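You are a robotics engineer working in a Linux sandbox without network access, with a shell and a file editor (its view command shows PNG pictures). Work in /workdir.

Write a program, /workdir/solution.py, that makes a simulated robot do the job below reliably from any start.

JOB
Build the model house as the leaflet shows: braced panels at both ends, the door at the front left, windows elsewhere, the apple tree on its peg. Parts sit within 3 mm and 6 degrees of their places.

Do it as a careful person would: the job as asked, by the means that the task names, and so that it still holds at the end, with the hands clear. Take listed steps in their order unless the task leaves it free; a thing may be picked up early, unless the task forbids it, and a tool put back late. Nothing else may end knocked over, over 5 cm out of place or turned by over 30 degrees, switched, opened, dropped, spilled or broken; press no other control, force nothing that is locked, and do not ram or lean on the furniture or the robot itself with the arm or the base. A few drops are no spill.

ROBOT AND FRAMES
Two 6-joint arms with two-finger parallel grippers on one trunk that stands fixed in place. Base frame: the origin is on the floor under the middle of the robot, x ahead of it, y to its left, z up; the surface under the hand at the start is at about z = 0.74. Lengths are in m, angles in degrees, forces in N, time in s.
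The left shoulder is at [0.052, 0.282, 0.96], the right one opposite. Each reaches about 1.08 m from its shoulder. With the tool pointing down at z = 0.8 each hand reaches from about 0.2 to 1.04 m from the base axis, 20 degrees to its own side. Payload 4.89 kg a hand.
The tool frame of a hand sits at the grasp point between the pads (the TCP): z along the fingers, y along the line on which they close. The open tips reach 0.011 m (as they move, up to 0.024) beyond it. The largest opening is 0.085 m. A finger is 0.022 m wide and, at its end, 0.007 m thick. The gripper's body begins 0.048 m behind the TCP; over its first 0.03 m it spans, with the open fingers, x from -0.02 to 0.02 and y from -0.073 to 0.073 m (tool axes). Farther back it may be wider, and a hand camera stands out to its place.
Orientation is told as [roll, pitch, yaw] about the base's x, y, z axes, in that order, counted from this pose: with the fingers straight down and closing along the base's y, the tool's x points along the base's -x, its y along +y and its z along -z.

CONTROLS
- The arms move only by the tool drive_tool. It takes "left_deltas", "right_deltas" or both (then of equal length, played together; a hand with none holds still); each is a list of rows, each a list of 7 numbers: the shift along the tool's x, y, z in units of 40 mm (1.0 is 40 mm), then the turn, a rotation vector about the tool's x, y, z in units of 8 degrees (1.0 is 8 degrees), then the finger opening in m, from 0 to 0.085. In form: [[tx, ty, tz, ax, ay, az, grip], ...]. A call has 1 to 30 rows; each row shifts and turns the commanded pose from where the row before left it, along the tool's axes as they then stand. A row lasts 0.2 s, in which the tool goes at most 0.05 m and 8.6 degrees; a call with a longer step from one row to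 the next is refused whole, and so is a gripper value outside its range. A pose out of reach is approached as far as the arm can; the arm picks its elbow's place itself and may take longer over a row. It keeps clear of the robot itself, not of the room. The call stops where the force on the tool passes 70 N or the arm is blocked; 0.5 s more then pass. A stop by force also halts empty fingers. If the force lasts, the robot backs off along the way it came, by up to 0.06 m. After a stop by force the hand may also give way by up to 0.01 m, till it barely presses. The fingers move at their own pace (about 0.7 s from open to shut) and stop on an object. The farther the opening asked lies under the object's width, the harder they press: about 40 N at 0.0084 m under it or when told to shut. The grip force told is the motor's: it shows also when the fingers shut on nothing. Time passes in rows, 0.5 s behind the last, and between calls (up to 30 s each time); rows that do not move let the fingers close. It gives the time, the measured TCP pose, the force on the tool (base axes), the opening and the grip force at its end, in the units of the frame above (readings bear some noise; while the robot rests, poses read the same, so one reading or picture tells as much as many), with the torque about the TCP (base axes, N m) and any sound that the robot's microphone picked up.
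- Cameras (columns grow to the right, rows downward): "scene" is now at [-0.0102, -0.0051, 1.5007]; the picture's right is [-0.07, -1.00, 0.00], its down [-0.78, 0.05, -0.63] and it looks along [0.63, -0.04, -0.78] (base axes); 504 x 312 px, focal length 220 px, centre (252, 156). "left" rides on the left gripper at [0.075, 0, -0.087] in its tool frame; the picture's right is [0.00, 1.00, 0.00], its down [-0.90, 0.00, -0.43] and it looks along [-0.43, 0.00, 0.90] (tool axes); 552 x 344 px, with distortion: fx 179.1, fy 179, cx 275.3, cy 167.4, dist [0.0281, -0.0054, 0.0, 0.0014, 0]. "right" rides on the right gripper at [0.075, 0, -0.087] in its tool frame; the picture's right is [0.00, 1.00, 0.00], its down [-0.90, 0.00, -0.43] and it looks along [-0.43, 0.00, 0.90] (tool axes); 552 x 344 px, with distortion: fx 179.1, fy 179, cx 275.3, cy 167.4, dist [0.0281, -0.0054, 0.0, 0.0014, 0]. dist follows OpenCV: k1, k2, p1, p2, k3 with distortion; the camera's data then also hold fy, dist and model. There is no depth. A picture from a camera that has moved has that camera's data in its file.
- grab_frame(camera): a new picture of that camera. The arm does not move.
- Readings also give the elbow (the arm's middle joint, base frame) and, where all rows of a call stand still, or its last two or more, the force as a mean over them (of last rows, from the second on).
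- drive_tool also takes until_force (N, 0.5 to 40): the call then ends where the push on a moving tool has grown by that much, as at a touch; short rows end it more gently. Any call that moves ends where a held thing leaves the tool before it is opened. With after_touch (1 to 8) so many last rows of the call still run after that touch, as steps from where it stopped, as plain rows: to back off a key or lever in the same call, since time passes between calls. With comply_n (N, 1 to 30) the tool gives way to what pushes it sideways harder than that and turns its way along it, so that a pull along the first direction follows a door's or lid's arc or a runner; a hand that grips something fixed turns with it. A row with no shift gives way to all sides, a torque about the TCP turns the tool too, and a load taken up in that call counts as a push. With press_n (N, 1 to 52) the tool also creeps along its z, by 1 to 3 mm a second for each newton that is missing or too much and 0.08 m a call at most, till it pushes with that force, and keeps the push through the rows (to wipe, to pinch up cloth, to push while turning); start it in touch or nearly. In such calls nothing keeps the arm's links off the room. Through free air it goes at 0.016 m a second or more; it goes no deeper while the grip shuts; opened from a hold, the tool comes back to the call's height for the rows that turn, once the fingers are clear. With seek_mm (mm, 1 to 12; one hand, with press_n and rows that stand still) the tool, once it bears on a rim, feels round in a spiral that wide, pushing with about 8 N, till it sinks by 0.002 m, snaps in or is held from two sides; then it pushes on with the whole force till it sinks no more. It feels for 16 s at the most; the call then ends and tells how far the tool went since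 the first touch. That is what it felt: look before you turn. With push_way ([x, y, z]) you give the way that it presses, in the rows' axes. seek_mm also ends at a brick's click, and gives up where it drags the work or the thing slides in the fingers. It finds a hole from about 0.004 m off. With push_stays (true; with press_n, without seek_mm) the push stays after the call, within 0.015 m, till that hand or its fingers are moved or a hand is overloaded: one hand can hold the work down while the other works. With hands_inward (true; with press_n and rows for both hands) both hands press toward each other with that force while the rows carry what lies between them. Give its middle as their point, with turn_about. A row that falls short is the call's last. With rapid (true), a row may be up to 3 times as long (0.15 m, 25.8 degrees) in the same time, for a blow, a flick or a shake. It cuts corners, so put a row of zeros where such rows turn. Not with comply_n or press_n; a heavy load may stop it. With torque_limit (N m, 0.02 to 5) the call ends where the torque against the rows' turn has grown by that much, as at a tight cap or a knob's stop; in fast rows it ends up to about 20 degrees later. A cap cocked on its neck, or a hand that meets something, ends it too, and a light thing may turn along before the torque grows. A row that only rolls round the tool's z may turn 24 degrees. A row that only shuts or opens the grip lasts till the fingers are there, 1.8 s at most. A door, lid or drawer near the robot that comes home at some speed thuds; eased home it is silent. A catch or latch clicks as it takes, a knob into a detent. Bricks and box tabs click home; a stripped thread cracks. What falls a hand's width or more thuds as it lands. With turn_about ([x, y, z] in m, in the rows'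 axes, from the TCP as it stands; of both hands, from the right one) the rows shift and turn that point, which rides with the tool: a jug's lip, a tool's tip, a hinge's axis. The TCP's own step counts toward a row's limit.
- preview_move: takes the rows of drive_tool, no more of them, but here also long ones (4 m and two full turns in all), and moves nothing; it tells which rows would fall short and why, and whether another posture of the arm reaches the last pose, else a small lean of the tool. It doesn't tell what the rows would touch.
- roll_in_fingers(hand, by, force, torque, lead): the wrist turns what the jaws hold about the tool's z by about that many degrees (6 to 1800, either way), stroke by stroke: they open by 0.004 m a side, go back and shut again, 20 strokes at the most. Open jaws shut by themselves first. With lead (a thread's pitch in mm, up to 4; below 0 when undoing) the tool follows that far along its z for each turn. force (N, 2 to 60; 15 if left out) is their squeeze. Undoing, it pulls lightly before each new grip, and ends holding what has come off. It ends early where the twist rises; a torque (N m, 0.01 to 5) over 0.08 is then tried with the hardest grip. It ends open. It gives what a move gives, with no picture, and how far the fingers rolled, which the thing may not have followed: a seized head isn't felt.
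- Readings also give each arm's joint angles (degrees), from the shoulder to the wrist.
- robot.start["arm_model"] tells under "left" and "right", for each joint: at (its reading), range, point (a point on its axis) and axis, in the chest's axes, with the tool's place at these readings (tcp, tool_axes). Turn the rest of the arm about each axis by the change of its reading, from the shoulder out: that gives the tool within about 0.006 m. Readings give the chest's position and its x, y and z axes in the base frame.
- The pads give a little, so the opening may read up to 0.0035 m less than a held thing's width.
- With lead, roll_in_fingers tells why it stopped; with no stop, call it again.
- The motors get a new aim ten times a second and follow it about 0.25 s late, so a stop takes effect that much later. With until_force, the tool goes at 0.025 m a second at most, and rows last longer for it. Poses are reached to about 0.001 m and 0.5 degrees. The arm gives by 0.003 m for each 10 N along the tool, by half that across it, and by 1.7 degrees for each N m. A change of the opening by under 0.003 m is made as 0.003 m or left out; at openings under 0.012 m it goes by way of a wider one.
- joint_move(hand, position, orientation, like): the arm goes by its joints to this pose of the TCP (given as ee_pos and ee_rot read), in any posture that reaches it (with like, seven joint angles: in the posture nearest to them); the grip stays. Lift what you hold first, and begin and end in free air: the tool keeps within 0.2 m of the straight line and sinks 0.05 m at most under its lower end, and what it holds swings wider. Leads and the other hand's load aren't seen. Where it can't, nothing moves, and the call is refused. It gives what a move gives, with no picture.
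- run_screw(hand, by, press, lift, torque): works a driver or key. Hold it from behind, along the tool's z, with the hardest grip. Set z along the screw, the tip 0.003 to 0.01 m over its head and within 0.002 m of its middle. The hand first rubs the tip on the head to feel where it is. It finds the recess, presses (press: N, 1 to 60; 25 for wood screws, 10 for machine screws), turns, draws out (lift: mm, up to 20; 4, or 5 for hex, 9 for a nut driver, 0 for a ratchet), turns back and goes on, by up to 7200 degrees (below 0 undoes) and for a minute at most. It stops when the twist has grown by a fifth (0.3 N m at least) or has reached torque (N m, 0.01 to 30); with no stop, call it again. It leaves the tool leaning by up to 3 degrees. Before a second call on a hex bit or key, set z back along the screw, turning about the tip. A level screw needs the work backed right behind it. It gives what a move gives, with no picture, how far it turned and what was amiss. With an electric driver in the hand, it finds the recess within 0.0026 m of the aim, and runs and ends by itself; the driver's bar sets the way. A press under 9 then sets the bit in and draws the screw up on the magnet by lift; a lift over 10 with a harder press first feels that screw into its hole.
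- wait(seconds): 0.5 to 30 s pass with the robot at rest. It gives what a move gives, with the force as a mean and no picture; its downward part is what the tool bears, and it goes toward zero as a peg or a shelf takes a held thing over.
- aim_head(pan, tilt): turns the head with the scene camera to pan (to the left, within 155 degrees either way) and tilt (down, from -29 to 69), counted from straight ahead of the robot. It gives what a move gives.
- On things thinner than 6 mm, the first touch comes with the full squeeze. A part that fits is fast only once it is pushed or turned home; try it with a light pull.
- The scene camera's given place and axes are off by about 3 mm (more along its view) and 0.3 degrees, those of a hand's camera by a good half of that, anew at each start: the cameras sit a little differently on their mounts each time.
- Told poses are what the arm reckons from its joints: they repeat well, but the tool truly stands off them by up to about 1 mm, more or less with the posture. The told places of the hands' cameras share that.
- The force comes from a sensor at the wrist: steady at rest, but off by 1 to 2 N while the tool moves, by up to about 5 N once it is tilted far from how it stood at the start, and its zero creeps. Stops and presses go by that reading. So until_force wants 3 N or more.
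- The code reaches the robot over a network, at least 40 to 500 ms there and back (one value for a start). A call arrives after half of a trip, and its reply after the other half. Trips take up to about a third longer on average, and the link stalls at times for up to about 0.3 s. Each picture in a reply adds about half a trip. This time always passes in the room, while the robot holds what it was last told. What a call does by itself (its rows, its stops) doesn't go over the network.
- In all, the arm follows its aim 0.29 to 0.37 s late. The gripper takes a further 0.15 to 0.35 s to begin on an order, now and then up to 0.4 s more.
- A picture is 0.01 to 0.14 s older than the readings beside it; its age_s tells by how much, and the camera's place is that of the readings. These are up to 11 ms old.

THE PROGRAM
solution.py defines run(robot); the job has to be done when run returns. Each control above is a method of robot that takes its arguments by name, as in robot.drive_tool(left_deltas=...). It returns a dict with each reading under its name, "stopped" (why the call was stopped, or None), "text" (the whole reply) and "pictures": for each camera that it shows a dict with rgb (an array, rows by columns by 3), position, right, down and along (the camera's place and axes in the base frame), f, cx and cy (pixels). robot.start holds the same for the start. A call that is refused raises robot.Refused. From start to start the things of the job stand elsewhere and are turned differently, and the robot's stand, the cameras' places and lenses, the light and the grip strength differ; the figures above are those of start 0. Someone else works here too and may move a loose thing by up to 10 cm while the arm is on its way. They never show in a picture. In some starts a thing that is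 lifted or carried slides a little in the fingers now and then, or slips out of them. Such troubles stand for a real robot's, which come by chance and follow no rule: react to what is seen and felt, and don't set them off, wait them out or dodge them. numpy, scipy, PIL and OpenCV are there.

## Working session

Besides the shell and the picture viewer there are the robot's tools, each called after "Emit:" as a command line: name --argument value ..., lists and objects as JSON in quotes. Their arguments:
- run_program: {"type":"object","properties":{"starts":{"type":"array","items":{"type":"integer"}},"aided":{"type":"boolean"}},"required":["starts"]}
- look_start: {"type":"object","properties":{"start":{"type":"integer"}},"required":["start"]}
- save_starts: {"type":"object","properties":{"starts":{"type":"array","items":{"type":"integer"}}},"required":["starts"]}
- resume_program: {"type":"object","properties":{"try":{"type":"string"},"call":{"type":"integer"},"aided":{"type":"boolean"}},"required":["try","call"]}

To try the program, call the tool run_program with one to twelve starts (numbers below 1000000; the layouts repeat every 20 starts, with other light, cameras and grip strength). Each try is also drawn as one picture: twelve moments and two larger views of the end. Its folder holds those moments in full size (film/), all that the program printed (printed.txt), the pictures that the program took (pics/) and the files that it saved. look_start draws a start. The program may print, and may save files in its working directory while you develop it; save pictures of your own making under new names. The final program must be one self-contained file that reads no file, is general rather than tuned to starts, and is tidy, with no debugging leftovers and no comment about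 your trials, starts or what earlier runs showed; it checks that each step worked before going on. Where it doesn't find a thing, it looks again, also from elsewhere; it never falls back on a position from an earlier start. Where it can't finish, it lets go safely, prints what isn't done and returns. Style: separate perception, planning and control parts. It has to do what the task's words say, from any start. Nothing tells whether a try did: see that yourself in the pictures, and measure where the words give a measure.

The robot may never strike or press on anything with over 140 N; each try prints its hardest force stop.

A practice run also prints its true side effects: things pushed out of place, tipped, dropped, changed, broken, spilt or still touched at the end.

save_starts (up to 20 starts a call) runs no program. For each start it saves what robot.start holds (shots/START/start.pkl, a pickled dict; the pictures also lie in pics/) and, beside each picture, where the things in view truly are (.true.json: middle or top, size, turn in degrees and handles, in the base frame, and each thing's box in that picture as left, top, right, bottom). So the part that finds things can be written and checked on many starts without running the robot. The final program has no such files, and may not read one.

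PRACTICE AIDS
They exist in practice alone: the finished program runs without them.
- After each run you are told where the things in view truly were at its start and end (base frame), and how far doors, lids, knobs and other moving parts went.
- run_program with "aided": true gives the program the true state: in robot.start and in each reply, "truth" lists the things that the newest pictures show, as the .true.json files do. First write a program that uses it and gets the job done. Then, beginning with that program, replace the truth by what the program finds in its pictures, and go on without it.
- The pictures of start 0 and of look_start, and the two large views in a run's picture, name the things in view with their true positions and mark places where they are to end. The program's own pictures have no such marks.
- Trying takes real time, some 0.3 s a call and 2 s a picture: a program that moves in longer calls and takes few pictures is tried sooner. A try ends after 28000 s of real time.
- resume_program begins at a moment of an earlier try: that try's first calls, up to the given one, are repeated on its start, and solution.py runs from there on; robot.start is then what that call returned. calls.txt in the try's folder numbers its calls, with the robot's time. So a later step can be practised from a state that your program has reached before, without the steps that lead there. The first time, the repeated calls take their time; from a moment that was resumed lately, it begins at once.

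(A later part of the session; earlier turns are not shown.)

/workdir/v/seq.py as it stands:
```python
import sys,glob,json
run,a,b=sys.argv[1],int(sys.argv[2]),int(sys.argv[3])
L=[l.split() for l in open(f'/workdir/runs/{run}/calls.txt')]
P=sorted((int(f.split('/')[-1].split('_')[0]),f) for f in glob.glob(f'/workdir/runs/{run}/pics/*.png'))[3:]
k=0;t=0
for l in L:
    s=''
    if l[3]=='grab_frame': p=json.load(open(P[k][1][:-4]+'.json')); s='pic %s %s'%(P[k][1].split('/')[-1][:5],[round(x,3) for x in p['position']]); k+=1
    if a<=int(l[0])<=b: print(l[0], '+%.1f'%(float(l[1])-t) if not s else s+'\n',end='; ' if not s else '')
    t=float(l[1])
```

```bash
cd /workdir && md5sum solution.py && cat > v/end042.txt <<'E'
7010: slate base middle [0.609, -0.043, 0.755], turned 111.0 degrees; grooved post middle [0.623, 0.026, 0.801], turned -69.0 degrees; grooved post middle [0.579, -0.072, 0.801], turned 21.0 degrees; grooved post middle [0.677, -0.116, 0.801], turned -69.0 degrees; grooved post middle [0.606, -0.143, 0.801], turned 21.0 degrees; grooved post middle [0.552, -0.001, 0.801], turned -69.0 degrees; braced panel middle [0.587, 0.012, 0.803], turned 21.0 degrees; braced panel middle [0.641, -0.13, 0.803], turned 21.0 degrees; window panel middle [0.565, -0.037, 0.803], turned -68.0 degrees; window panel middle [0.592, -0.107, 0.803], turned -69.0 degrees; loft floor middle [0.615, -0.058, 0.849], turned -69.0 degrees; gable middle [0.587, 0.013, 0.874], turned -69.0 degrees; thatched roof middle [0.615, -0.059, 0.889], turned -69.0 degrees; chimney middle [0.587, 0.014, 0.948], turned -159.0 degrees; chimney middle [0.643, -0.131, 0.948], turned 21.0 degrees; iris strip middle [0.614, -0.059, 0.94], turned -69.0 degrees
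7011: slate base middle [0.523, -0.064, 0.755], turned 7.0 degrees; grooved post middle [0.586, -0.094, 0.801], turned -173.0 degrees; grooved post middle [0.576, -0.019, 0.801], turned -83.0 degrees; grooved post middle [0.511, -0.104, 0.801], turned 97.0 degrees; grooved post middle [0.435, -0.114, 0.801], turned -83.0 degrees; grooved post middle [0.425, -0.039, 0.801], turned 8.0 degrees; braced panel middle [0.581, -0.057, 0.803], turned -83.0 degrees; braced panel middle [0.431, -0.076, 0.803], turned -82.0 degrees; window panel middle [0.549, -0.1, 0.803], turned 7.0 degrees; door panel middle [0.473, -0.109, 0.803], turned 7.0 degrees; loft floor middle [0.506, -0.066, 0.849], turned 7.0 degrees; gable middle [0.431, -0.076, 0.874], turned 7.0 degrees; gable middle [0.581, -0.057, 0.874], turned 7.0 degrees; thatched roof middle [0.506, -0.066, 0.889], turned -173.0 degrees; chimney middle [0.428, -0.076, 0.948], turned 7.0 degrees; chimney middle [0.583, -0.057, 0.948], turned -82.0 degrees
7012: slate base middle [0.56, -0.148, 0.755], turned 88.0 degrees; grooved post middle [0.518, -0.24, 0.801], turned -92.0 degrees; grooved post middle [0.523, -0.088, 0.801], turned -92.0 degrees; grooved post middle [0.521, -0.164, 0.801], turned 179.0 degrees; grooved post middle [0.594, -0.243, 0.801], turned 178.0 degrees; grooved post middle [0.6, -0.091, 0.801], turned -3.0 degrees; braced panel middle [0.562, -0.089, 0.803], turned -3.0 degrees; braced panel middle [0.555, -0.241, 0.803], turned -2.0 degrees; window panel middle [0.522, -0.126, 0.803], turned -92.0 degrees; window panel middle [0.52, -0.202, 0.803], turned -92.0 degrees; loft floor middle [0.559, -0.165, 0.849], turned -92.0 degrees; gable middle [0.557, -0.24, 0.874], turned -92.0 degrees; thatched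 roof middle [0.559, -0.166, 0.889], turned -92.0 degrees; chimney middle [0.557, -0.244, 0.948], turned 88.0 degrees; chimney middle [0.562, -0.088, 0.948], turned 88.0 degrees; iris strip middle [0.559, -0.166, 0.94], turned 88.0 degrees
7013: slate base middle [0.456, -0.064, 0.755], turned 173.0 degrees; grooved post middle [0.544, -0.113, 0.801], turned 82.0 degrees; grooved post middle [0.403, -0.019, 0.801], turned 173.0 degrees; grooved post middle [0.468, -0.104, 0.801], turned 173.0 degrees; grooved post middle [0.393, -0.094, 0.801], turned -98.0 degrees; braced panel middle [0.399, -0.056, 0.803], turned -97.0 degrees; window panel middle [0.431, -0.098, 0.803], turned -7.0 degrees; window panel middle [0.506, -0.109, 0.803], turned -7.0 degrees; loft floor middle [0.474, -0.066, 0.849], turned 173.0 degrees; gable middle [0.398, -0.057, 0.874], turned -7.0 degrees; thatched roof middle [0.475, -0.066, 0.889], turned 173.0 degrees; chimney middle [0.397, -0.056, 0.948], turned 83.0 degrees; chimney middle [0.551, -0.076, 0.948], turned 83.0 degrees; iris strip middle [0.475, -0.066, 0.94], turned 173.0 degrees; apple tree middle [0.353, 0.001, 0.794], turned 162.0 degrees
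7014: slate base middle [0.615, -0.002, 0.755], turned -90.0 degrees; grooved post middle [0.653, -0.061, 0.801], turned 90.0 degrees; grooved post middle [0.577, 0.091, 0.801], turned -90.0 degrees; grooved post middle [0.577, -0.061, 0.801], turned -90.0 degrees; grooved post middle [0.577, 0.015, 0.801], turned 90.0 degrees; braced panel middle [0.615, -0.061, 0.803], turned 0.0 degrees; window panel middle [0.577, -0.022, 0.803], turned -90.0 degrees; door panel middle [0.577, 0.053, 0.803], turned -90.0 degrees; loft floor middle [0.615, 0.014, 0.849], turned 90.0 degrees; gable middle [0.616, -0.061, 0.874], turned -90.0 degrees; thatched roof middle [0.616, 0.015, 0.889], turned -90.0 degrees; chimney middle [0.616, 0.093, 0.948], turned 0.0 degrees; chimney middle [0.616, -0.062, 0.948], turned -180.0 degrees; iris strip middle [0.616, 0.015, 0.94], turned 90.0 degrees; apple tree middle [0.562, -0.113, 0.794], turned -38.0 degrees
7015: slate base middle [0.392, -0.059, 0.755], turned 167.0 degrees; grooved post middle [0.475, -0.118, 0.801], turned -14.0 degrees; grooved post middle [0.344, -0.009, 0.801], turned -13.0 degrees; grooved post middle [0.327, -0.083, 0.801], turned 76.0 degrees; grooved post middle [0.4, -0.1, 0.801], turned 77.0 degrees; braced panel middle [0.336, -0.045, 0.803], turned -103.0 degrees; window panel middle [0.363, -0.091, 0.803], turned -13.0 degrees; window panel middle [0.437, -0.108, 0.803], turned -13.0 degrees; loft floor middle [0.409, -0.063, 0.849], turned -13.0 degrees; thatched roof middle [0.41, -0.063, 0.889], turned 167.0 degrees; chimney middle [0.486, -0.081, 0.948], turned 76.0 degrees; chimney middle [0.335, -0.045, 0.948], turned 167.0 degrees; iris strip middle [0.41, -0.063, 0.94], turned 167.0 degrees; apple tree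 middle [0.297, 0.016, 0.794], turned -124.0 degrees
7016: slate base middle [0.555, -0.084, 0.755], turned -4.0 degrees; grooved post middle [0.534, -0.12, 0.801], turned -94.0 degrees; grooved post middle [0.464, -0.039, 0.801], turned 175.0 degrees; grooved post middle [0.459, -0.115, 0.801], turned -94.0 degrees; grooved post middle [0.61, -0.126, 0.801], turned -3.0 degrees; braced panel middle [0.461, -0.077, 0.803], turned -93.0 degrees; window panel middle [0.572, -0.123, 0.803], turned -4.0 degrees; door panel middle [0.496, -0.117, 0.803], turned -4.0 degrees; loft floor middle [0.537, -0.082, 0.849], turned -5.0 degrees; gable middle [0.462, -0.076, 0.874], turned -5.0 degrees; thatched roof middle [0.537, -0.083, 0.889], turned 175.0 degrees; chimney middle [0.46, -0.076, 0.948], turned 174.0 degrees; chimney middle [0.615, -0.09, 0.948], turned 85.0 degrees; iris strip middle [0.537, -0.082, 0.94], turned -5.0 degrees; apple tree middle [0.661, -0.144, 0.794], turned -59.0 degrees
7017: slate base middle [0.571, -0.009, 0.755], turned -92.0 degrees; grooved post middle [0.536, 0.086, 0.801], turned 88.0 degrees; grooved post middle [0.533, 0.009, 0.801], turned 178.0 degrees; grooved post middle [0.531, -0.067, 0.801], turned 88.0 degrees; grooved post middle [0.607, -0.069, 0.801], turned -92.0 degrees; braced panel middle [0.568, -0.068, 0.803], turned -1.0 degrees; window panel middle [0.532, -0.029, 0.803], turned -91.0 degrees; door panel middle [0.535, 0.048, 0.803], turned -91.0 degrees; loft floor middle [0.571, 0.008, 0.849], turned -92.0 degrees; gable middle [0.569, -0.068, 0.874], turned -92.0 degrees; thatched roof middle [0.572, 0.008, 0.889], turned -92.0 degrees; chimney middle [0.569, -0.07, 0.948], turned -2.0 degrees; chimney middle [0.574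, 0.086, 0.948], turned -1.0 degrees; iris strip middle [0.571, 0.007, 0.94], turned -92.0 degrees; apple tree middle [0.515, -0.118, 0.794], turned -93.0 degrees
7018: slate base middle [0.565, 0.048, 0.755], turned -90.0 degrees; grooved post middle [0.527, 0.141, 0.801], turned 90.0 degrees; grooved post middle [0.527, -0.011, 0.801], turned 180.0 degrees; grooved post middle [0.603, -0.011, 0.801], turned 90.0 degrees; grooved post middle [0.527, 0.065, 0.801], turned 180.0 degrees; braced panel middle [0.564, -0.011, 0.803], turned 0.0 degrees; window panel middle [0.527, 0.027, 0.803], turned -90.0 degrees; door panel middle [0.527, 0.103, 0.803], turned -90.0 degrees; loft floor middle [0.565, 0.065, 0.849], turned -90.0 degrees; gable middle [0.566, -0.011, 0.874], turned -90.0 degrees; thatched roof middle [0.565, 0.065, 0.889], turned -90.0 degrees; chimney middle [0.565, 0.143, 0.948], turned 0.0 degrees; chimney middle [0.566, -0.014, 0.948], turned 90.0 degrees; iris strip middle [0.565, 0.065, 0.94], turned 90.0 degrees; apple tree middle [0.513, -0.063, 0.794], turned -68.0 degrees
7019: slate base middle [0.514, -0.034, 0.755], turned 161.0 degrees; grooved post middle [0.591, -0.1, 0.801], turned -19.0 degrees; grooved post middle [0.519, -0.075, 0.801], turned -109.0 degrees; grooved post middle [0.471, 0.021, 0.801], turned 161.0 degrees; grooved post middle [0.447, -0.051, 0.801], turned 162.0 degrees; braced panel middle [0.459, -0.016, 0.803], turned -109.0 degrees; window panel middle [0.483, -0.062, 0.803], turned -19.0 degrees; window panel middle [0.555, -0.088, 0.803], turned -19.0 degrees; loft floor middle [0.531, -0.04, 0.849], turned -19.0 degrees; gable middle [0.459, -0.015, 0.874], turned -19.0 degrees; thatched roof middle [0.532, -0.04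, 0.889], turned 161.0 degrees; chimney middle [0.605, -0.064, 0.948], turned -19.0 degrees; chimney middle [0.458, -0.014, 0.948], turned -18.0 degrees; iris strip middle [0.532, -0.04, 0.94], turned 161.0 degrees; apple tree middle [0.427, 0.051, 0.794], turned 34.0 degrees
E
python chk.py < v/end042.txt; PYTHONPATH=$PYTHONPATH:. python t_end.py 042_start7010,.609,-.043,111 042_start7011,.523,-.064,7 042_start7012,.56,-.148,88
cat > v/ends.py <<'E'
import sys,glob
from PIL import Image, ImageDraw
D=sorted(glob.glob(f'runs/{sys.argv[1]}_*')); W=Image.new('RGB',(1512,4*312),'white')
for k,d in enumerate(D):
    im=Image.open(sorted(glob.glob(d+'/film/*.png'))[-1]).convert('RGB').resize((504,312)); ImageDraw.Draw(im).text((4,4),d[-4:],fill='red'); W.paste(im,((k%3)*504,(k//3)*312))
W.save('v/a.png')
E
python v/ends.py 042; python v/seq.py 042_start7012 70 420 | grep -o "pic.*" | awk '{print $2,$3,$4,$5}' | tr '\n' ' '
```

```text
9e7df9ad8d8a7f9192fa472bfa58ac22  solution.py
7010 15 parts; worst 1.8 mm (gable), worst turn 1 deg
7011 15 parts; worst 1.2 mm (window panel), worst turn 1 deg
7012 15 parts; worst 1.5 mm (gable), worst turn 1 deg
7013 14 parts; worst 1.7 mm (thatched roof), worst turn 1 deg
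7014 14 parts; worst 1.5 mm (loft floor), worst turn 0 deg
7015 13 parts; worst 1.9 mm (chimney), worst turn 1 deg
7016 14 parts; worst 1.3 mm (chimney), worst turn 2 deg
7017 14 parts; worst 1.6 mm (iris strip), worst turn 1 deg
7018 14 parts; worst 1.7 mm (chimney), worst turn 0 deg
7019 14 parts; worst 1.5 mm (window panel), worst turn 1 deg
042_start7010 | ridge [-0.8  0.3 -0.2] tilt 0.3 | chimn [ 0.   0.2 -0.7] tilt 0.4 | chimn [-0.3 -0.  -0.6] tilt 0.2 | apple [0.9 0.4 0.3] tilt 0.7
042_start7011 | ridge [-0.1  0.4  0.4] tilt 0.1 | chimn [-0.1 -0.1 -0.1] tilt 0.8 | chimn [ 0.5 -0.6  0. ] tilt 0.1 | apple [ 0.6 -0.2  0.6] tilt 0.7
042_start7012 | ridge [-0.1 -0.5 -0. ] tilt 0.4 | chimn [ 0.5 -0.1 -0.5] tilt 0.4 | chimn [ 0.  -0.  -0.4] tilt 0.5 | apple [0.4 0.4 0.2] tilt 0.9
093_r [0.434, -0.31, 0.954] 099_r [0.445, -0.238, 0.936] 104_r [0.444, -0.237, 0.929] 108_r [0.444, -0.236, 0.928] 113_r [0.444, -0.237, 0.929] 117_r [0.444, -0.237, 0.928] 121_r [0.441, -0.237, 0.928] 126_r [0.442, -0.238, 0.927] 130_r [0.442, -0.237, 0.928] 134_r [0.443, -0.237, 0.928] 139_r [0.444, -0.238, 0.928] 143_r [0.442, -0.237, 0.928] 147_r [0.444, -0.236, 0.928] 152_r [0.441, -0.236, 0.928] 156_r [0.441, -0.238, 0.927] 160_r [0.441, -0.235, 0.926] 165_r [0.44, -0.234, 0.926] 170_r [0.438, -0.238, 0.969] 174_r [0.445, -0.161, 0.955] 177_r [0.396, -0.352, 0.959] 180_r [0.413, -0.258, 0.954] 186_r [0.446, -0.161, 0.936] 191_r [0.446, -0.161, 0.93] 195_r [0.446, -0.162, 0.93] 199_r [0.446, -0.162, 0.929] 204_r [0.446, -0.161, 0.929] 208_r [0.446, -0.161, 0.929] 212_r [0.445, -0.162, 0.929] 216_r [0.445, -0.161, 0.929] 221_r [0.446, -0.161, 0.929] 225_r [0.446, -0.162, 0.929] 229_r [0.446, -0.162, 0.929] 233_r [0.447, -0.161, 0.929] 238_r [0.445, -0.161, 0.929] 242_r [0.444, -0.162, 0.93]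 246_r [0.445, -0.162, 0.928] 250_r [0.445, -0.16, 0.929] 254_r [0.446, -0.162, 0.928] 259_r [0.447, -0.162, 0.928] 264_r [0.293, -0.151, 0.946] 272_r [0.376, -0.04, 1.03] 274_r [0.26, -0.142, 1.029] 276_r [0.361, -0.259, 1.029] 278_r [0.478, -0.157, 1.03] 282_r [0.447, -0.159, 0.961] 284_r [0.356, -0.076, 0.958] 287_r [0.293, -0.148, 0.954] 293_r [0.446, -0.161, 0.942] 298_r [0.447, -0.16, 0.935] 302_r [0.447, -0.161, 0.935] 306_r [0.446, -0.163, 0.936] 310_r [0.446, -0.161, 0.935] 314_r [0.446, -0.162, 0.935] 322_r [0.446, -0.164, 0.971] 326_r [0.449, -0.086, 0.956] 328_r [0.518, -0.382, 0.958] 331_r [0.55, -0.292, 0.955] 338_r [0.45, -0.085, 0.935] 343_r [0.449, -0.087, 0.972] 347_r [0.52, -0.239, 0.955] 350_r [0.881, -0.361, 1.039] 353_r [0.878, -0.459, 0.954] 360_r [0.519, -0.241, 0.936] 364_r [0.519, -0.242, 0.932] 368_r [0.519, -0.241, 0.93] 372_r [0.519, -0.241, 0.931] 377_r [0.519, -0.24, 0.975] 382_r [0.52, -0.165, 0.955] 384_r [0.625, -0.661, 0.957] 387_r [0.608, -0.566, 0.954] 393_r [0.522, -0.165, 0.934] 398_r [0.522, -0.164, 0.929] 402_r [0.523, -0.166, 0.929] 407_r [0.523, -0.165, 0.972] 411_r [0.525, -0.089, 0.955] 413_r [0.839, -0.586, 0.958] 416_r [0.833, -0.488, 0.955] 421_r [0.525, -0.089, 0.955] 424_r [0.864, -0.599, 0.958] 427_r [0.815, -0.516, 0.954] 433_r [0.525, -0.088, 0.936] 437_r [0.525, -0.089, 0.93] 442_r [0.526, -0.09, 0.93] 446_r [0.524, -0.088, 0.93] 450_r [0.525, -0.088, 0.93] 454_r [0.524, -0.088, 0.93] 458_r [0.524, -0.089, 0.93] 462_r [0.523, -0.088, 0.93] 
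```

View /workdir/v/a.png

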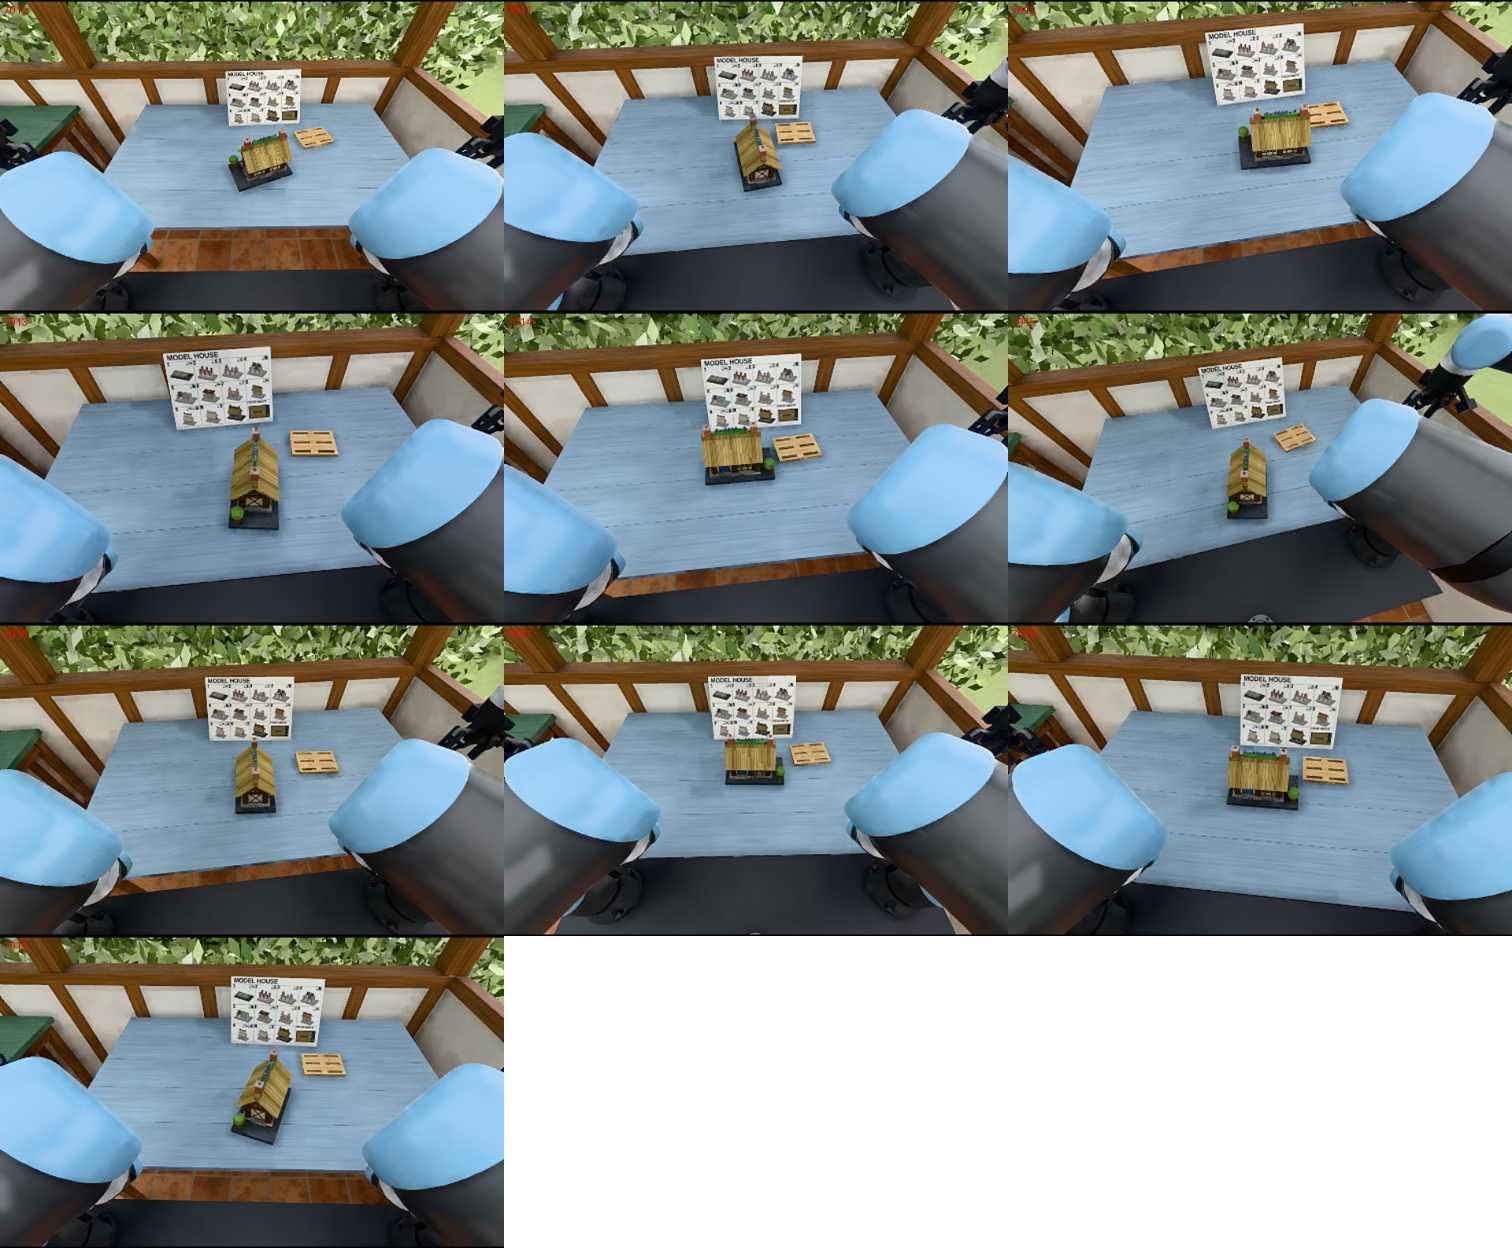

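```bash
cd /workdir && md5sum solution.py v/final6.py && wc -l solution.py && ls src && ls | head -80
```

```text
9e7df9ad8d8a7f9192fa472bfa58ac22  solution.py
9e7df9ad8d8a7f9192fa472bfa58ac22  v/final6.py
2338 solution.py
a_geometry.py
b2_colours.py
b_kit.py
c2_search.py
c3_scene.py
c_perception.py
d2_planning.py
d_kinematics.py
e_control.py
f_job.py
z_debug.py
anal1.py
build.py
cal0.py
cal1.py
cal2.py
cal3.py
chk.py
colem.py
colfit.py
dev.py
dim1.py
dim2.py
dimfit.py
drops.py
ed.py
geo.py
lib0.py
meas.py
mkres.py
mont.py
mount0.pkl
offroof.py
pics
runs
shots
solution.py
src
src_bak1
start0
t1.py
t_16.py
t_17.py
t_2011.py
t_22.py
t_22b.py
t_31.py
t_36.py
t_adj.py
t_bright.py
t_end.py
t_es.py
t_g.py
t_g2.py
t_held.py
t_held2.py
t_loc.py
t_ov.py
t_plan.py
t_post.py
t_rev.py
t_roof.py
t_roof2.py
t_sim.py
t_surv.py
t_tr3.py
t_tr4.py
t_tr5.py
t_tree.py
t_tree2.py
up.py
v
```

```bash
cd /workdir && ls -d */ | head -50; ls -d */042* 2>/dev/null; cat v/r19.py; cat v/seq.py
```

```text
pics/
runs/
shots/
src/
src_bak1/
start0/
v/
runs/042_start7010
runs/042_start7011
runs/042_start7012
runs/042_start7013
runs/042_start7014
runs/042_start7015
runs/042_start7016
runs/042_start7017
runs/042_start7018
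runs/042_start7019
exec(open('v/r13.py').read().split("if __name__")[0])
RUN='038_start5019'; M={'left':np.eye(4),'right':np.eye(4)}
table=Thing(Shape([box(3000,3000,(-30,0),TABLE)]),upright(.6,0,TABLE_Z)); base=upright(.514,-.034,TABLE_Z,161)@upright(-0.0175)
views=[pic(n,M).expect([table]) for n in (54,57,59,62,66,69,71)]
M['right'],base=find_mount(BASE.shape,base,views); print(pp(base))
for n in (245,249,253,258,279,283,287,291,300,308,333,349,438):
    v=pic(n,M,0.022); tool=v.told@inverse(CAMT); k=3 if n<270 else 4 if n<400 else 5
    posts=[Thing(POST.shape,base@SEATS[i].pose) for i in ((0,1,2),(0,1,2,5),(0,1,2,4,5))[k-3]] 
    posts=[Thing(POST.shape,base@s.pose) for s in SEATS[:6] if np.linalg.norm((base@s.pose)[:2,3]-tool[:2,3])>.03 and judge(POST.shape,base@s.pose,[v.expect([table])],new=False,patches=500)[0]>.05]
    seat=min(SEATS[:6],key=lambda s:np.linalg.norm((base@s.pose)[:2,3]-tool[:2,3]))
    p0=upright(*tool[:2,3],tool[2,3]-.052,yaw_of(base))
    v.expect([table,*posts,Thing(POST.shape,p0)]); b=refine(BASE.shape,base,[v],[.002,.002,0,0,0,1])
    v.expect([table,Thing(BASE.shape,b),*posts])
    P=[refine(POST.shape,raised(p0,dz),[v],[.001,.0005,.003,.5,2,1],tool[:3,:3],tool[:3,3]) for dz in np.arange(-.016,.005,.002)]
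    p=max(P,key=lambda p:edge_share(POST.shape,p,[v])); g=b@seat.pose; R=tool[:3,:3].T
    print(n,'foot-socket in tool axes',R@(p[:3,3]-g[:3,3])*1000,'tilt',R@np.cross(UP,p[:3,2])*57.3,'yaw %.1f'%wrap(yaw_of(p)-yaw_of(g),90),'e%.2f'%edge_share(POST.shape,p,[v]),'base',pp(b),'tool-socket',R@(tool[:3,3]-g[:3,3])*1000)
    print('     tool yaw rel. base %.1f'%wrap(np.degrees(np.arctan2(tool[1,1],tool[0,1]))-yaw_of(b),90),'tool lean',R@np.cross(-UP,tool[:3,2])*57.3)
import sys,glob,json
run,a,b=sys.argv[1],int(sys.argv[2]),int(sys.argv[3])
L=[l.split() for l in open(f'/workdir/runs/{run}/calls.txt')]
P=sorted((int(f.split('/')[-1].split('_')[0]),f) for f in glob.glob(f'/workdir/runs/{run}/pics/*.png'))[3:]
k=0;t=0
for l in L:
    s=''
    if l[3]=='grab_frame': p=json.load(open(P[k][1][:-4]+'.json')); s='pic %s %s'%(P[k][1].split('/')[-1][:5],[round(x,3) for x in p['position']]); k+=1
    if a<=int(l[0])<=b: print(l[0], '+%.1f'%(float(l[1])-t) if not s else s+'\n',end='; ' if not s else '')
    t=float(l[1])
```

```bash
cd /workdir && cat src/f_job.py
```

```text
class Hands:
    """The skills of the two arms: looking, taking, inserting, setting down and handing over."""

    SURVEY = ((0.50, 0.42, 8), (0.78, 0.45, 5), (0.72, 0.10, 5), (0.50, 0.10, 8))
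    # Where a part is lowered in turn while it lands on the edge of its seat: along and across the pads, in mm.
    PROBES = ((0, 0), (-0.4, 0), (0, 0), (-0.8, 0), (0, 0.6), (0, -0.6), (0.7, 0), (-0.7, 0.5), (-0.7, -0.5),
              (0, 0), (-1.4, 0), (0.7, 0.6), (0.7, -0.6), (1.4, 0), (0, 1.3), (0, -1.3), (-2.3, 0), (2.3, 0))

    def __init__(self, robot, scene):
        self.arms = [Arm(robot, "right"), Arm(robot, "left")]
        self.scene = scene
        self.planner = Planner(scene, self.arms)

    def other(self, arm):
        return self.arms[1 - self.arms.index(arm)]

    def travel(self, arm, goal, opening=None, alone=True):
        """Takes a hand to a pose by a safe route, with the other arm out of the way unless it is needed."""
        other = self.other(arm)
        if alone:
            self.park(other)
        route = self.planner.route(arm, goal, [other.hand()])
        if opening is not None and not arm.load:
            if opening > arm.opening and not arm.near(route[0], 0.002):
                arm.drive(route[:1])
            arm.opening = float(opening)
        arm.go(*route, goal, gently=route[-1][2, 3] > goal[2, 3] + MM)

    def park(self, arm):
        if not arm.near(arm.home, 0.02):
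            self.travel(arm, arm.home, alone=False)

    def look(self, arm):
        return arm.look([self.other(arm).hand()])

    def survey(self, shift):
        """Pictures of the whole table from above."""
        views = []
        for arm in self.arms:
            for x, y, pitch in self.SURVEY:
                self.travel(arm, tool_pose((x - shift, (y + shift) * arm.sign, 1.08), (0, pitch, 0)), WIDEST)
                views.append(self.look(arm))
        return views

    def look_around(self, point, distance=0.24, arm=None, **options):
        """Close pictures of a place from several sides, by the arm that can get round it best."""
        nearest = sorted([arm] if arm else self.arms, key=lambda a: np.linalg.norm(point - a.linkage.foot))
        rounds = [(a, list(self.planner.viewpoints(a, point, distance, **options))) for a in nearest]
        arm, tools = max(rounds, key=lambda r: len(r[1]))
        views = []
        for tool in tools:
            self.travel(arm, tool, WIDEST)
            views.append(self.look(arm))
        return views

    def measure(self, views, *things):
        for thing in things:
            if not self.scene.follow(thing, views):
                raise Mishap(f"the {thing.kind.name} is not where it should be", thing)

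    def check_around(self, views, point):
        """Makes sure that the things near a point are still in their places."""
        doubted = [t for t in self.scene.doubted(views) if np.linalg.norm(t.middle() - point) < 0.2]
        doubted = [t for t in doubted if all(t is not arm.load for arm in self.arms)]
        if doubted:
            raise Mishap(f"the {doubted[0].kind.name} has been moved", *doubted)

    def measure_load(self, arm, doubt=1.0):
        """Measures how the part sits in the fingers, and gives the picture; with little doubt only slides count."""
        view = self.look(arm).expect(self.scene.backdrop([arm.load]))
        if self.scene.lost(arm.load, view):
            arm.set_fingers(0)
        arm.load.pose = find_held(arm.load.shape, arm.pose @ arm.hold, view, arm.pose[:3, :3],
                                  carry(arm.pose, arm.grip.contact), doubt, arm.load.kind is TREE)
        arm.hold = inverse(arm.pose) @ arm.load.pose
        return view

    def take(self, part, move):
        """Grips a part; false if a close look shows that the move has to be planned anew."""
        scene, arm, grip, before = self.scene, move.arm, move.grip, part.pose
        above, views = backed(part.pose @ grip.pose, grip.retreat), []
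        for tool in (self.planner.side_view(arm, above), above):
            if tool is not None:
                self.travel(arm, tool, grip.opening)
                views.append(self.look(arm))
        self.measure(views, *scene.carrier(part), part)
        self.check_around(views[-1:], part.middle())
        if np.linalg.norm(part.pose[:3, 3] - before[:3, 3]) > 0.006 or turn_between(part.pose, before) > 6:
            return False
        if not self.planner.hand_fits(scene.relief(scene.with_load(part)).widened(0.001), grip, part.pose @ grip.pose):
            return False
        self.reach_for(arm, part, grip)
        scene.free(part)
        scene.cornered.discard(part)
        return True

    @staticmethod
    def reach_for(arm, part, grip):
        tool = part.pose @ grip.pose
        arm.go(backed(tool, grip.retreat - 0.01))
        if arm.feel(backed(tool, grip.retreat - 0.014), tool, stride=0.005) and not arm.near(tool, 0.003):
            arm.go(backed(arm.pose, grip.retreat))
            raise Mishap(f"the fingers met something on their way to the {part.kind.name}", part)
        arm.close_on(part, grip)

    @staticmethod
    def lower(arm, goal, entry):
        """Lines the load up just above its seat and lowers it until it bears on something; gives its height then."""
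        part, tool = arm.load, goal @ inverse(arm.hold)
        if not (arm.feel(raised(tool, entry + 0.007), stride=0.005)
                or arm.feel(raised(tool, entry + 0.0035), raised(tool, -0.01))):
            raise Mishap(f"nothing bears the {part.kind.name} at its place", part)
        if SEATED < part.pose[2, 3] - goal[2, 3] < entry - 0.003:
            arm.drive([arm.pose] * 8, press_n=7, comply_n=2)
        return part.pose[2, 3] - goal[2, 3]

    def insert(self, arm, seat, twin):
        """Brings the load into its seat, as that twin of its pose."""
        scene, part = self.scene, arm.load
        self.travel(arm, raised(scene.target(seat) @ twin @ inverse(arm.hold), seat.entry + HOVER))
        for count, (along, across) in enumerate(self.PROBES):
            views = [self.measure_load(arm, 0.05 if count else 1.0)]
            self.measure(views, scene.base)
            self.check_around(views, part.middle())
            goal, tool = scene.target(seat) @ twin, arm.pose
            if scene.relief([part]).clearance(carry(goal @ inverse(arm.hold), hand_cloud(arm.width))) < -0.002:
                raise Mishap(f"the {part.kind.name} hangs askew in the fingers", part)
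            offset = along * np.cross(tool[:3, 1], tool[:3, 2] * UP) / max(abs(tool[2, 2]), 0.5) + across * tool[:3, 1]
            if part.pose[2, 3] - goal[2, 3] < seat.entry + 0.004:
                arm.go(raised(tool, goal[2, 3] + seat.entry + 0.01 - part.pose[2, 3]))
            height = self.lower(arm, shifted(goal, MM * offset * (1, 1, 0)), seat.entry)
            if height < SEATED:
                return
            arm.go(raised(arm.pose, max(seat.entry + 0.012 - height, 0.005)))
        raise Mishap(f"the {part.kind.name} does not go into its place", part, scene.base)

    def install(self, part, seat, move):
        scene, arm = self.scene, move.arm
        twin = inverse(scene.target(seat)) @ move.goal
        self.travel(arm, raised(move.goal @ move.grip.pose, max(seat.entry + HOVER, 0.05)), WIDEST)
        self.measure([self.look(arm)], scene.base, *(scene.seated[s] for s in seat.on))
        if not self.take(part, move):
            return
        self.insert(arm, seat, twin)
        part.pose, scene.seated[seat] = scene.target(seat) @ twin, part
        arm.release()
        self.measure([self.look(arm)], scene.base, part)

    def adjust(self, part, seat, move):
        """Sets a seated part a little way along in its seat, with all that it holds up."""
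        arm, way, group = move.arm, move.goal[:3, 3] - part.pose[:3, 3], self.scene.with_load(part)
        self.planner.failures[part, "adjusted"] += 1
        if not self.take(part, move):
            return
        goals = [shifted(member.pose, way) for member in group]
        for _ in range(6):
            arm.go(raised(arm.pose, 0.012))
            self.lower(arm, goals[0], SEATED)
            if np.linalg.norm((part.pose - goals[0])[:2, 3]) < 0.55 * MM:
                break
        for member, goal in zip(group, goals):
            member.pose = goal
        self.scene.seated[seat] = part
        arm.release()

    def put_down(self, arm, goal):
        """Sets the load down on the table."""
        part = arm.load
        self.travel(arm, raised(goal @ inverse(arm.hold), CARRYING_GAP))
        self.measure_load(arm)
        tool = goal @ inverse(arm.hold)
        if not arm.feel(raised(tool, 0.03), force=8):
            arm.feel(raised(tool, 0.012), raised(tool, -0.008), force=3.5)
        part.pose = shifted(goal, (part.pose[:3, 3] - goal[:3, 3]) * (1, 1, 0))
        arm.release()

    def hand_over(self, part, move):
        """Passes the load of the move's first arm to the second one."""
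        giver, taker, grip = move.arm, move.then.arm, move.then.grip
        self.travel(giver, move.goal @ inverse(giver.hold))
        self.measure_load(giver)
        self.travel(taker, backed(part.pose @ grip.pose, grip.retreat + 0.08), grip.opening, alone=False)
        taker.go(backed(part.pose @ grip.pose, grip.retreat), gently=True)
        try:
            giver.set_fingers(0)
            self.measure([self.look(taker)], part)
            self.reach_for(taker, part, grip)
        except Mishap:
            taker.go(backed(taker.pose, 0.08))
            raise
        giver.release(0.08)

    def shift(self, part, move):
        """Carries out a move that ends on the table."""
        if not self.take(part, move):
            return
        if move.then:
            self.hand_over(part, move)
            move = move.then
        self.put_down(move.arm, move.goal)
        self.measure([self.look(move.arm)], part)

    def drag(self, part, move):
        """Draws a part that can't be gripped a little way along, under the shut fingers."""
        arm, way = move.arm, move.goal[:3, 3] - part.pose[:3, 3]
        self.planner.failures[part, "dragged"] += 1
        self.travel(arm, raised(move.grip.pose, 0.02), 0)
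        if arm.feel(raised(move.grip.pose, -0.006), force=3):
            arm.drive([arm.pose, shifted(arm.pose, way)], 0.005, press_n=4, push_way=(-UP @ arm.pose[:3, :3]).tolist())
        arm.go(raised(arm.pose, 0.04))
        raise Mishap(f"the {part.kind.name} had to be drawn into the open", part)

    def unload(self):
        """Sets down whatever the hands hold; where no free place can be reached, right below them."""
        for arm in self.arms:
            if arm.load and self.other(arm).load:
                arm.release(0.08)
            try:
                if arm.load and (goal := self.planner.resting_place(arm)) is not None:
                    self.put_down(arm, goal)
            finally:
                if arm.load:
                    arm.set_down()


class Builder:
    """Does the job step by step, and takes stock whenever a step goes wrong."""

    SHIFTS = (0.0, 0.12, -0.04)
    MOST_STEPS = 250

    def __init__(self, robot):
        self.scene = Scene()
        self.hands = Hands(robot, self.scene)
        self.planner = self.hands.planner
        self.chores = [self.first_look, *(functools.partial(self.calibrate, arm) for arm in self.hands.arms[::-1]),
                       self.read_rack]
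        self.mishaps = []

    def first_look(self):
        """Finds the table and what stands on it."""
        scene, views = self.scene, []
        for shift in self.SHIFTS:
            views += self.hands.survey(shift)
            scene.table = find_table(views)
            if scene.table:
                scene.search(views, fallen=False)
            if all(thing.pose is not None for thing in (scene.leaflet, scene.base, scene.rack)):
                return
        raise Stuck("the base, the rack or the leaflet is not to be seen")

    def calibrate(self, arm):
        """Finds how a hand's camera sits on its mount, from pictures of the base."""
        base = self.scene.base
        views = self.hands.look_around(base.middle(), 0.21, arm, lean=0)
        views += self.hands.look_around(base.middle(), 0.3, arm, yaws=(-90, 0, 90), lean=20)
        if len(views) < 3:
            return
        for view in views:
            view.expect(self.scene.backdrop([base]))
        mount, pose = find_mount(base.shape, base.pose, views)
        for view in views:
            view.pose = view.told @ mount
        if min(edge_share(base.shape, pose, [view]) for view in views) < 0.5:
            raise Mishap("the base is not where it should be", base)
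        arm.mount = mount
        self.scene.move(base, pose)

    def read_rack(self):
        """Finds which panel stands where in the rack."""
        scene = self.scene
        views = self.hands.look_around(scene.rack.middle(), 0.28, lean=20)
        self.hands.measure(views, scene.rack)
        scene.sort_panels(views)

    def search(self):
        """Looks all over the table for what is missing."""
        scene = self.scene
        found, views = [], []
        for shift in self.SHIFTS:
            views += self.hands.survey(shift)
            scene.table = find_table(views) or scene.table
            found += scene.review(views)
            if not scene.missing():
                return self.examine(found)
        if scene.base.pose is not None:
            views = self.hands.look_around(scene.base.middle(), 0.22, yaws=range(-150, 180, 60), lean=-10)
            found += scene.review(views)
        if scene.missing():
            raise Stuck(f"the {scene.missing()[0].kind.name} is nowhere to be seen")
        return self.examine(found)

    def examine(self, things):
        """Searches anew in close pictures for things that were found somewhere else, until two results agree."""
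        scene = self.scene
        for thing in (thing for thing in things if thing.pose is not None):
            for distance in (0.22, 0.19, 0.25):
                before, middle = thing.pose, thing.middle()
                scene.forget(thing)
                scene.review(self.hands.look_around(middle, distance))
                if thing.pose is None or lie_alike(thing.shape, before, thing.pose):
                    break

    def take_stock(self, mishap):
        """Frees the hands and finds out what has changed around the place of a mishap."""
        scene = self.scene
        self.hands.unload()
        place = next((t.middle() for t in mishap.things if t.pose is not None), mishap.place)
        place = np.array([*place[:2], (scene.relief().level(place) + TABLE_Z) / 2])
        found = scene.review(self.hands.look_around(place, 0.27), mishap.things)
        self.examine(found)

    def advance(self):
        """Brings the next part of the leaflet into place, or does what has to come before that."""
        scene, planner = self.scene, self.planner
        seat = next(s for s in SEATS if s not in scene.seated)
        strays = scene.strays()
        if seat.kind in (RIDGE, TREE) and not strays and self.centre_roof():
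            return None
        parts = strays[:1] or sorted((p for p in scene.loose() if p.kind is seat.kind),
                                     key=lambda p: np.linalg.norm(p.middle() - scene.base.middle()))
        for part in parts:
            if part.kind is seat.kind and len(strays) < 2:
                move = planner.direct(part, twins(seat.kind, scene.target(seat)), seat.entry + HOVER, 31)
                if move:
                    return self.attempt(self.hands.install, part, move, seat=seat)
        for part in strays or parts:
            move = planner.rearrangement(part)
            if move:
                return self.attempt(self.hands.shift, part, move)
        for part in strays or parts:
            blocker, drag = planner.blocker(part), planner.dragging(part)
            move = blocker and planner.rearrangement(blocker)
            if drag and (not move or blocker in scene.seated.values()):
                return self.attempt(self.hands.drag, part, drag)
            if move:
                scene.cornered.add(part)
                return self.attempt(self.hands.shift, blocker, move)
        raise Stuck(f"there is no way to grip the {(strays or parts)[0].kind.name}")

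    def centre_roof(self):
        """Inspects the house and sets the roof right, which has play on the gables; false if it lies well."""
        scene = self.scene
        self.inspect()
        seat, roof = next((seat, part) for seat, part in scene.seated.items() if seat.kind is ROOF)
        offsets = np.array([scene.offset(part) for part in scene.with_load(roof)])
        if (np.linalg.norm(offsets, axis=1).max() < 1.5 * MM or np.linalg.norm(offsets.mean(0)) < 0.9 * MM
                or self.planner.failures[roof, "adjusted"] > 4):
            return False
        move = self.planner.direct(roof, np.array([shifted(roof.pose, -offsets.mean(0))]))
        if move:
            self.attempt(self.hands.adjust, roof, move, seat=seat)
        return move is not None

    def attempt(self, skill, part, move, **details):
        """Carries out a move; the planner will shy from its grips and arms if they keep failing."""
        try:
            skill(part, move=move, **details)
        except Mishap:
            for leg in filter(None, (move, move.then)):
                self.planner.failures.update([(part, leg.grip), (part, leg.arm)])
            raise

    def inspect(self):
        """Looks at the house from all sides, and measures the seated parts that are in sight."""
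        scene = self.scene
        views = self.hands.look_around(scene.base.middle() + 0.07 * UP, 0.3, lean=25)
        self.hands.measure(views, scene.base, *(p for p in scene.seated.values() if p not in scene.covered()))

    def sign_off(self):
        """Holds the latest measures against the tolerance."""
        for seat, part in self.scene.seated.items():
            if part not in self.scene.covered() and not self.scene.sits(part, seat):
                raise Stuck(f"the {part.kind.name} sits too far off its place")

    def build(self):
        scene = self.scene
        for _ in range(self.MOST_STEPS):
            try:
                if self.mishaps:
                    self.take_stock(self.mishaps[-1])
                    self.mishaps.pop()
                elif scene.missing() and self.chores[:1] != [self.first_look] and (
                        not self.chores or scene.base.pose is None or scene.rack.pose is None):
                    self.search()
                elif self.chores:
                    self.chores[0]()
                    self.chores.pop(0)
                elif len(scene.seated) < len(SEATS):
                    self.advance()
                elif not self.centre_roof():
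                    return self.sign_off()
            except Mishap as mishap:
                print(f"Looking again: {mishap}.")
                self.mishaps = self.mishaps[-2:] + [mishap]
        raise Stuck("too many steps went wrong")

    def withdraw(self):
        """Leaves both hands empty and clear of the table."""
        for _ in range(3):
            with contextlib.suppress(Mishap):
                self.hands.unload()
                for arm in self.hands.arms:
                    self.hands.park(arm)
                return


def run(robot):
    builder = Builder(robot)
    try:
        builder.build()
        print("The house is built.")
    except (Stuck, robot.Refused) as reason:
        print(f"Stopped: {reason}.")
        for name, count in collections.Counter(s.kind.name for s in SEATS if s not in builder.scene.seated).items():
            print(f"Not in place: {count} x {name}.")
    finally:
        builder.withdraw()
```

```bash
cd /workdir && cat src/e_control.py; cat runs/042_start7012/printed.txt | head -80
```

```text
# =============================================================================
# Control
# =============================================================================

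class Mishap(Exception):
    """A step went otherwise than planned; the things named have to be looked at again."""

    def __init__(self, text, *things, place=None):
        super().__init__(text)
        self.things = [thing for thing in things if thing]
        self.place = self.things[0].middle() if place is None else place


class Stuck(Exception):
    """The job cannot be finished."""


class Arm:
    """One arm with its hand and camera. While it has a load, hold is that part's pose in the tool."""

    def __init__(self, robot, side):
        self.robot, self.side, self.sign = robot, side, 1 if side == "left" else -1
        self.linkage = Linkage(robot.start["arm_model"][side], np.array(robot.start["chest position"]))
        self.home = tool_pose((0.33, 0.58 * self.sign, 1.1), (0, 0, 0))
        self.mount, self.opening = np.eye(4), WIDEST
        self.load = self.grip = self.hold = None
        self.blocked_at = []
        self.read(robot.start)

    def read(self, reply):
        self.pose = tool_pose(reply[f"{self.side}_ee_pos"], reply[f"{self.side}_ee_rot"])
        self.width = reply[f"{self.side}_width"]
        if self.load:
            self.load.pose = self.pose @ self.hold

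    def hand(self):
        return Thing(hand_at(self.width), self.pose)

    def near(self, goal, distance, angle=180):
        return np.linalg.norm(self.pose[:3, 3] - goal[:3, 3]) < distance and turn_between(self.pose, goal) < angle

    def drive(self, goals, stride=0.045, **options):
        """Drives the tool through poses, and gives the reason if it was stopped."""
        rows, last = [], self.pose
        for goal in goals:
            count = 1 + int(max(np.linalg.norm(goal[:3, 3] - last[:3, 3]) / stride, turn_between(last, goal) / 8.4))
            poses = [blend(last, goal, share) for share in np.linspace(0, 1, count + 1)]
            for before, after in zip(poses, poses[1:]):
                step = inverse(before) @ after
                rows.append([*step[:3, 3] / 0.04, *turn_vector(step[:3, :3]) / 8, self.opening])
            last = goal
        for first in range(0, len(rows), 30):
            width = self.width
            reply = self.robot.drive_tool(**{f"{self.side}_deltas": np.array(rows[first:first + 30]).tolist()},
                                          **options)
            self.read(reply)
            if self.load and (self.width < width - 0.003 or "left the tool" in (reply["stopped"] or "")):
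                self.report_slip()
            if reply["stopped"] and "blocked" in reply["stopped"]:
                self.blocked_at.append(self.pose)
            if reply["stopped"]:
                return reply["stopped"]
        return None

    def report_slip(self):
        """Gives up a load that has slipped; if the fingers have caught it again, it is set down on the spot."""
        part, place = self.load, self.load.middle()
        self.load = part.pose = None
        self.read(self.robot.wait(seconds=1.5))
        if self.width > 0.002:
            self.set_down()
        raise Mishap(f"the {part.kind.name} slipped out of the fingers", part, place=place)

    def go(self, *goals, gently=False):
        """Moves through what should be free air, the last leg gently if asked; failing that, it feels its way back."""
        way = [self.pose, *goals]
        stopped = (self.drive(goals[:-1]) or self.creep(goals[-1])) if gently else self.drive(goals)
        if not stopped and not self.near(goals[-1], 0.002, 1) and self.near(goals[-1], 0.02, 8):
            stopped = self.creep(goals[-1])
        if stopped or not self.near(goals[-1], 0.005, 3):
            place = self.pose[:3, 3]
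            leg = np.argmin([apart(a, self.pose) + apart(self.pose, b) - apart(a, b) for a, b in zip(way, goals)])
            self.creep(*reversed(way[1:leg + 1] or way[:1]))
            raise Mishap(f"the {self.side} hand did not get where it was sent", self.load, place=place)

    def creep(self, *goals):
        """Moves slowly where no touch is expected, and gives the reason if it was stopped."""
        return self.drive(goals, 0.005, until_force=8)

    def feel(self, *goals, stride=0.004, force=4):
        """Moves gently until it gets there or the hand touches something; true at a touch."""
        start = self.pose
        stopped = self.drive(goals, stride, until_force=force)
        if stopped and "blocked" in stopped:
            self.creep(start)
            raise Mishap(f"the {self.side} arm was blocked", self.load, place=start[:3, 3])
        return stopped is not None

    def set_fingers(self, opening):
        self.opening = float(opening)
        self.drive([self.pose])

    def close_on(self, part, grip):
        self.set_fingers(0)
        if abs(self.width - grip.width) > 0.0035:
            self.grip = grip
            self.release()
            raise Mishap(f"the fingers did not close on the {part.kind.name} as planned", part)
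        off = (inverse(self.pose) @ part.pose @ grip.pose)[:3, 3]
        self.load, self.grip, self.hold = part, grip, shifted(inverse(grip.pose), off * (1, 0, 1))

    def release(self, farther=0.0):
        """Opens the fingers and draws them back from the part."""
        self.load = None
        self.set_fingers(min(WIDEST, max(self.grip.opening, self.width + 0.008)))
        self.go(backed(self.pose, self.grip.retreat + farther))

    def set_down(self):
        """Lowers the hand until what it holds rests on something, and lets go."""
        self.drive([raised(self.pose, TABLE_Z + 0.02 - self.pose[2, 3])], 0.005, until_force=4)
        self.release()

    def look(self, others):
        picture = self.robot.grab_frame(camera=self.side)["pictures"][self.side]
        return View(picture, self.mount, [self.hand(), *others])
Looking again: the post does not go into its place.
Looking again: the post does not go into its place.
The house is built.
```

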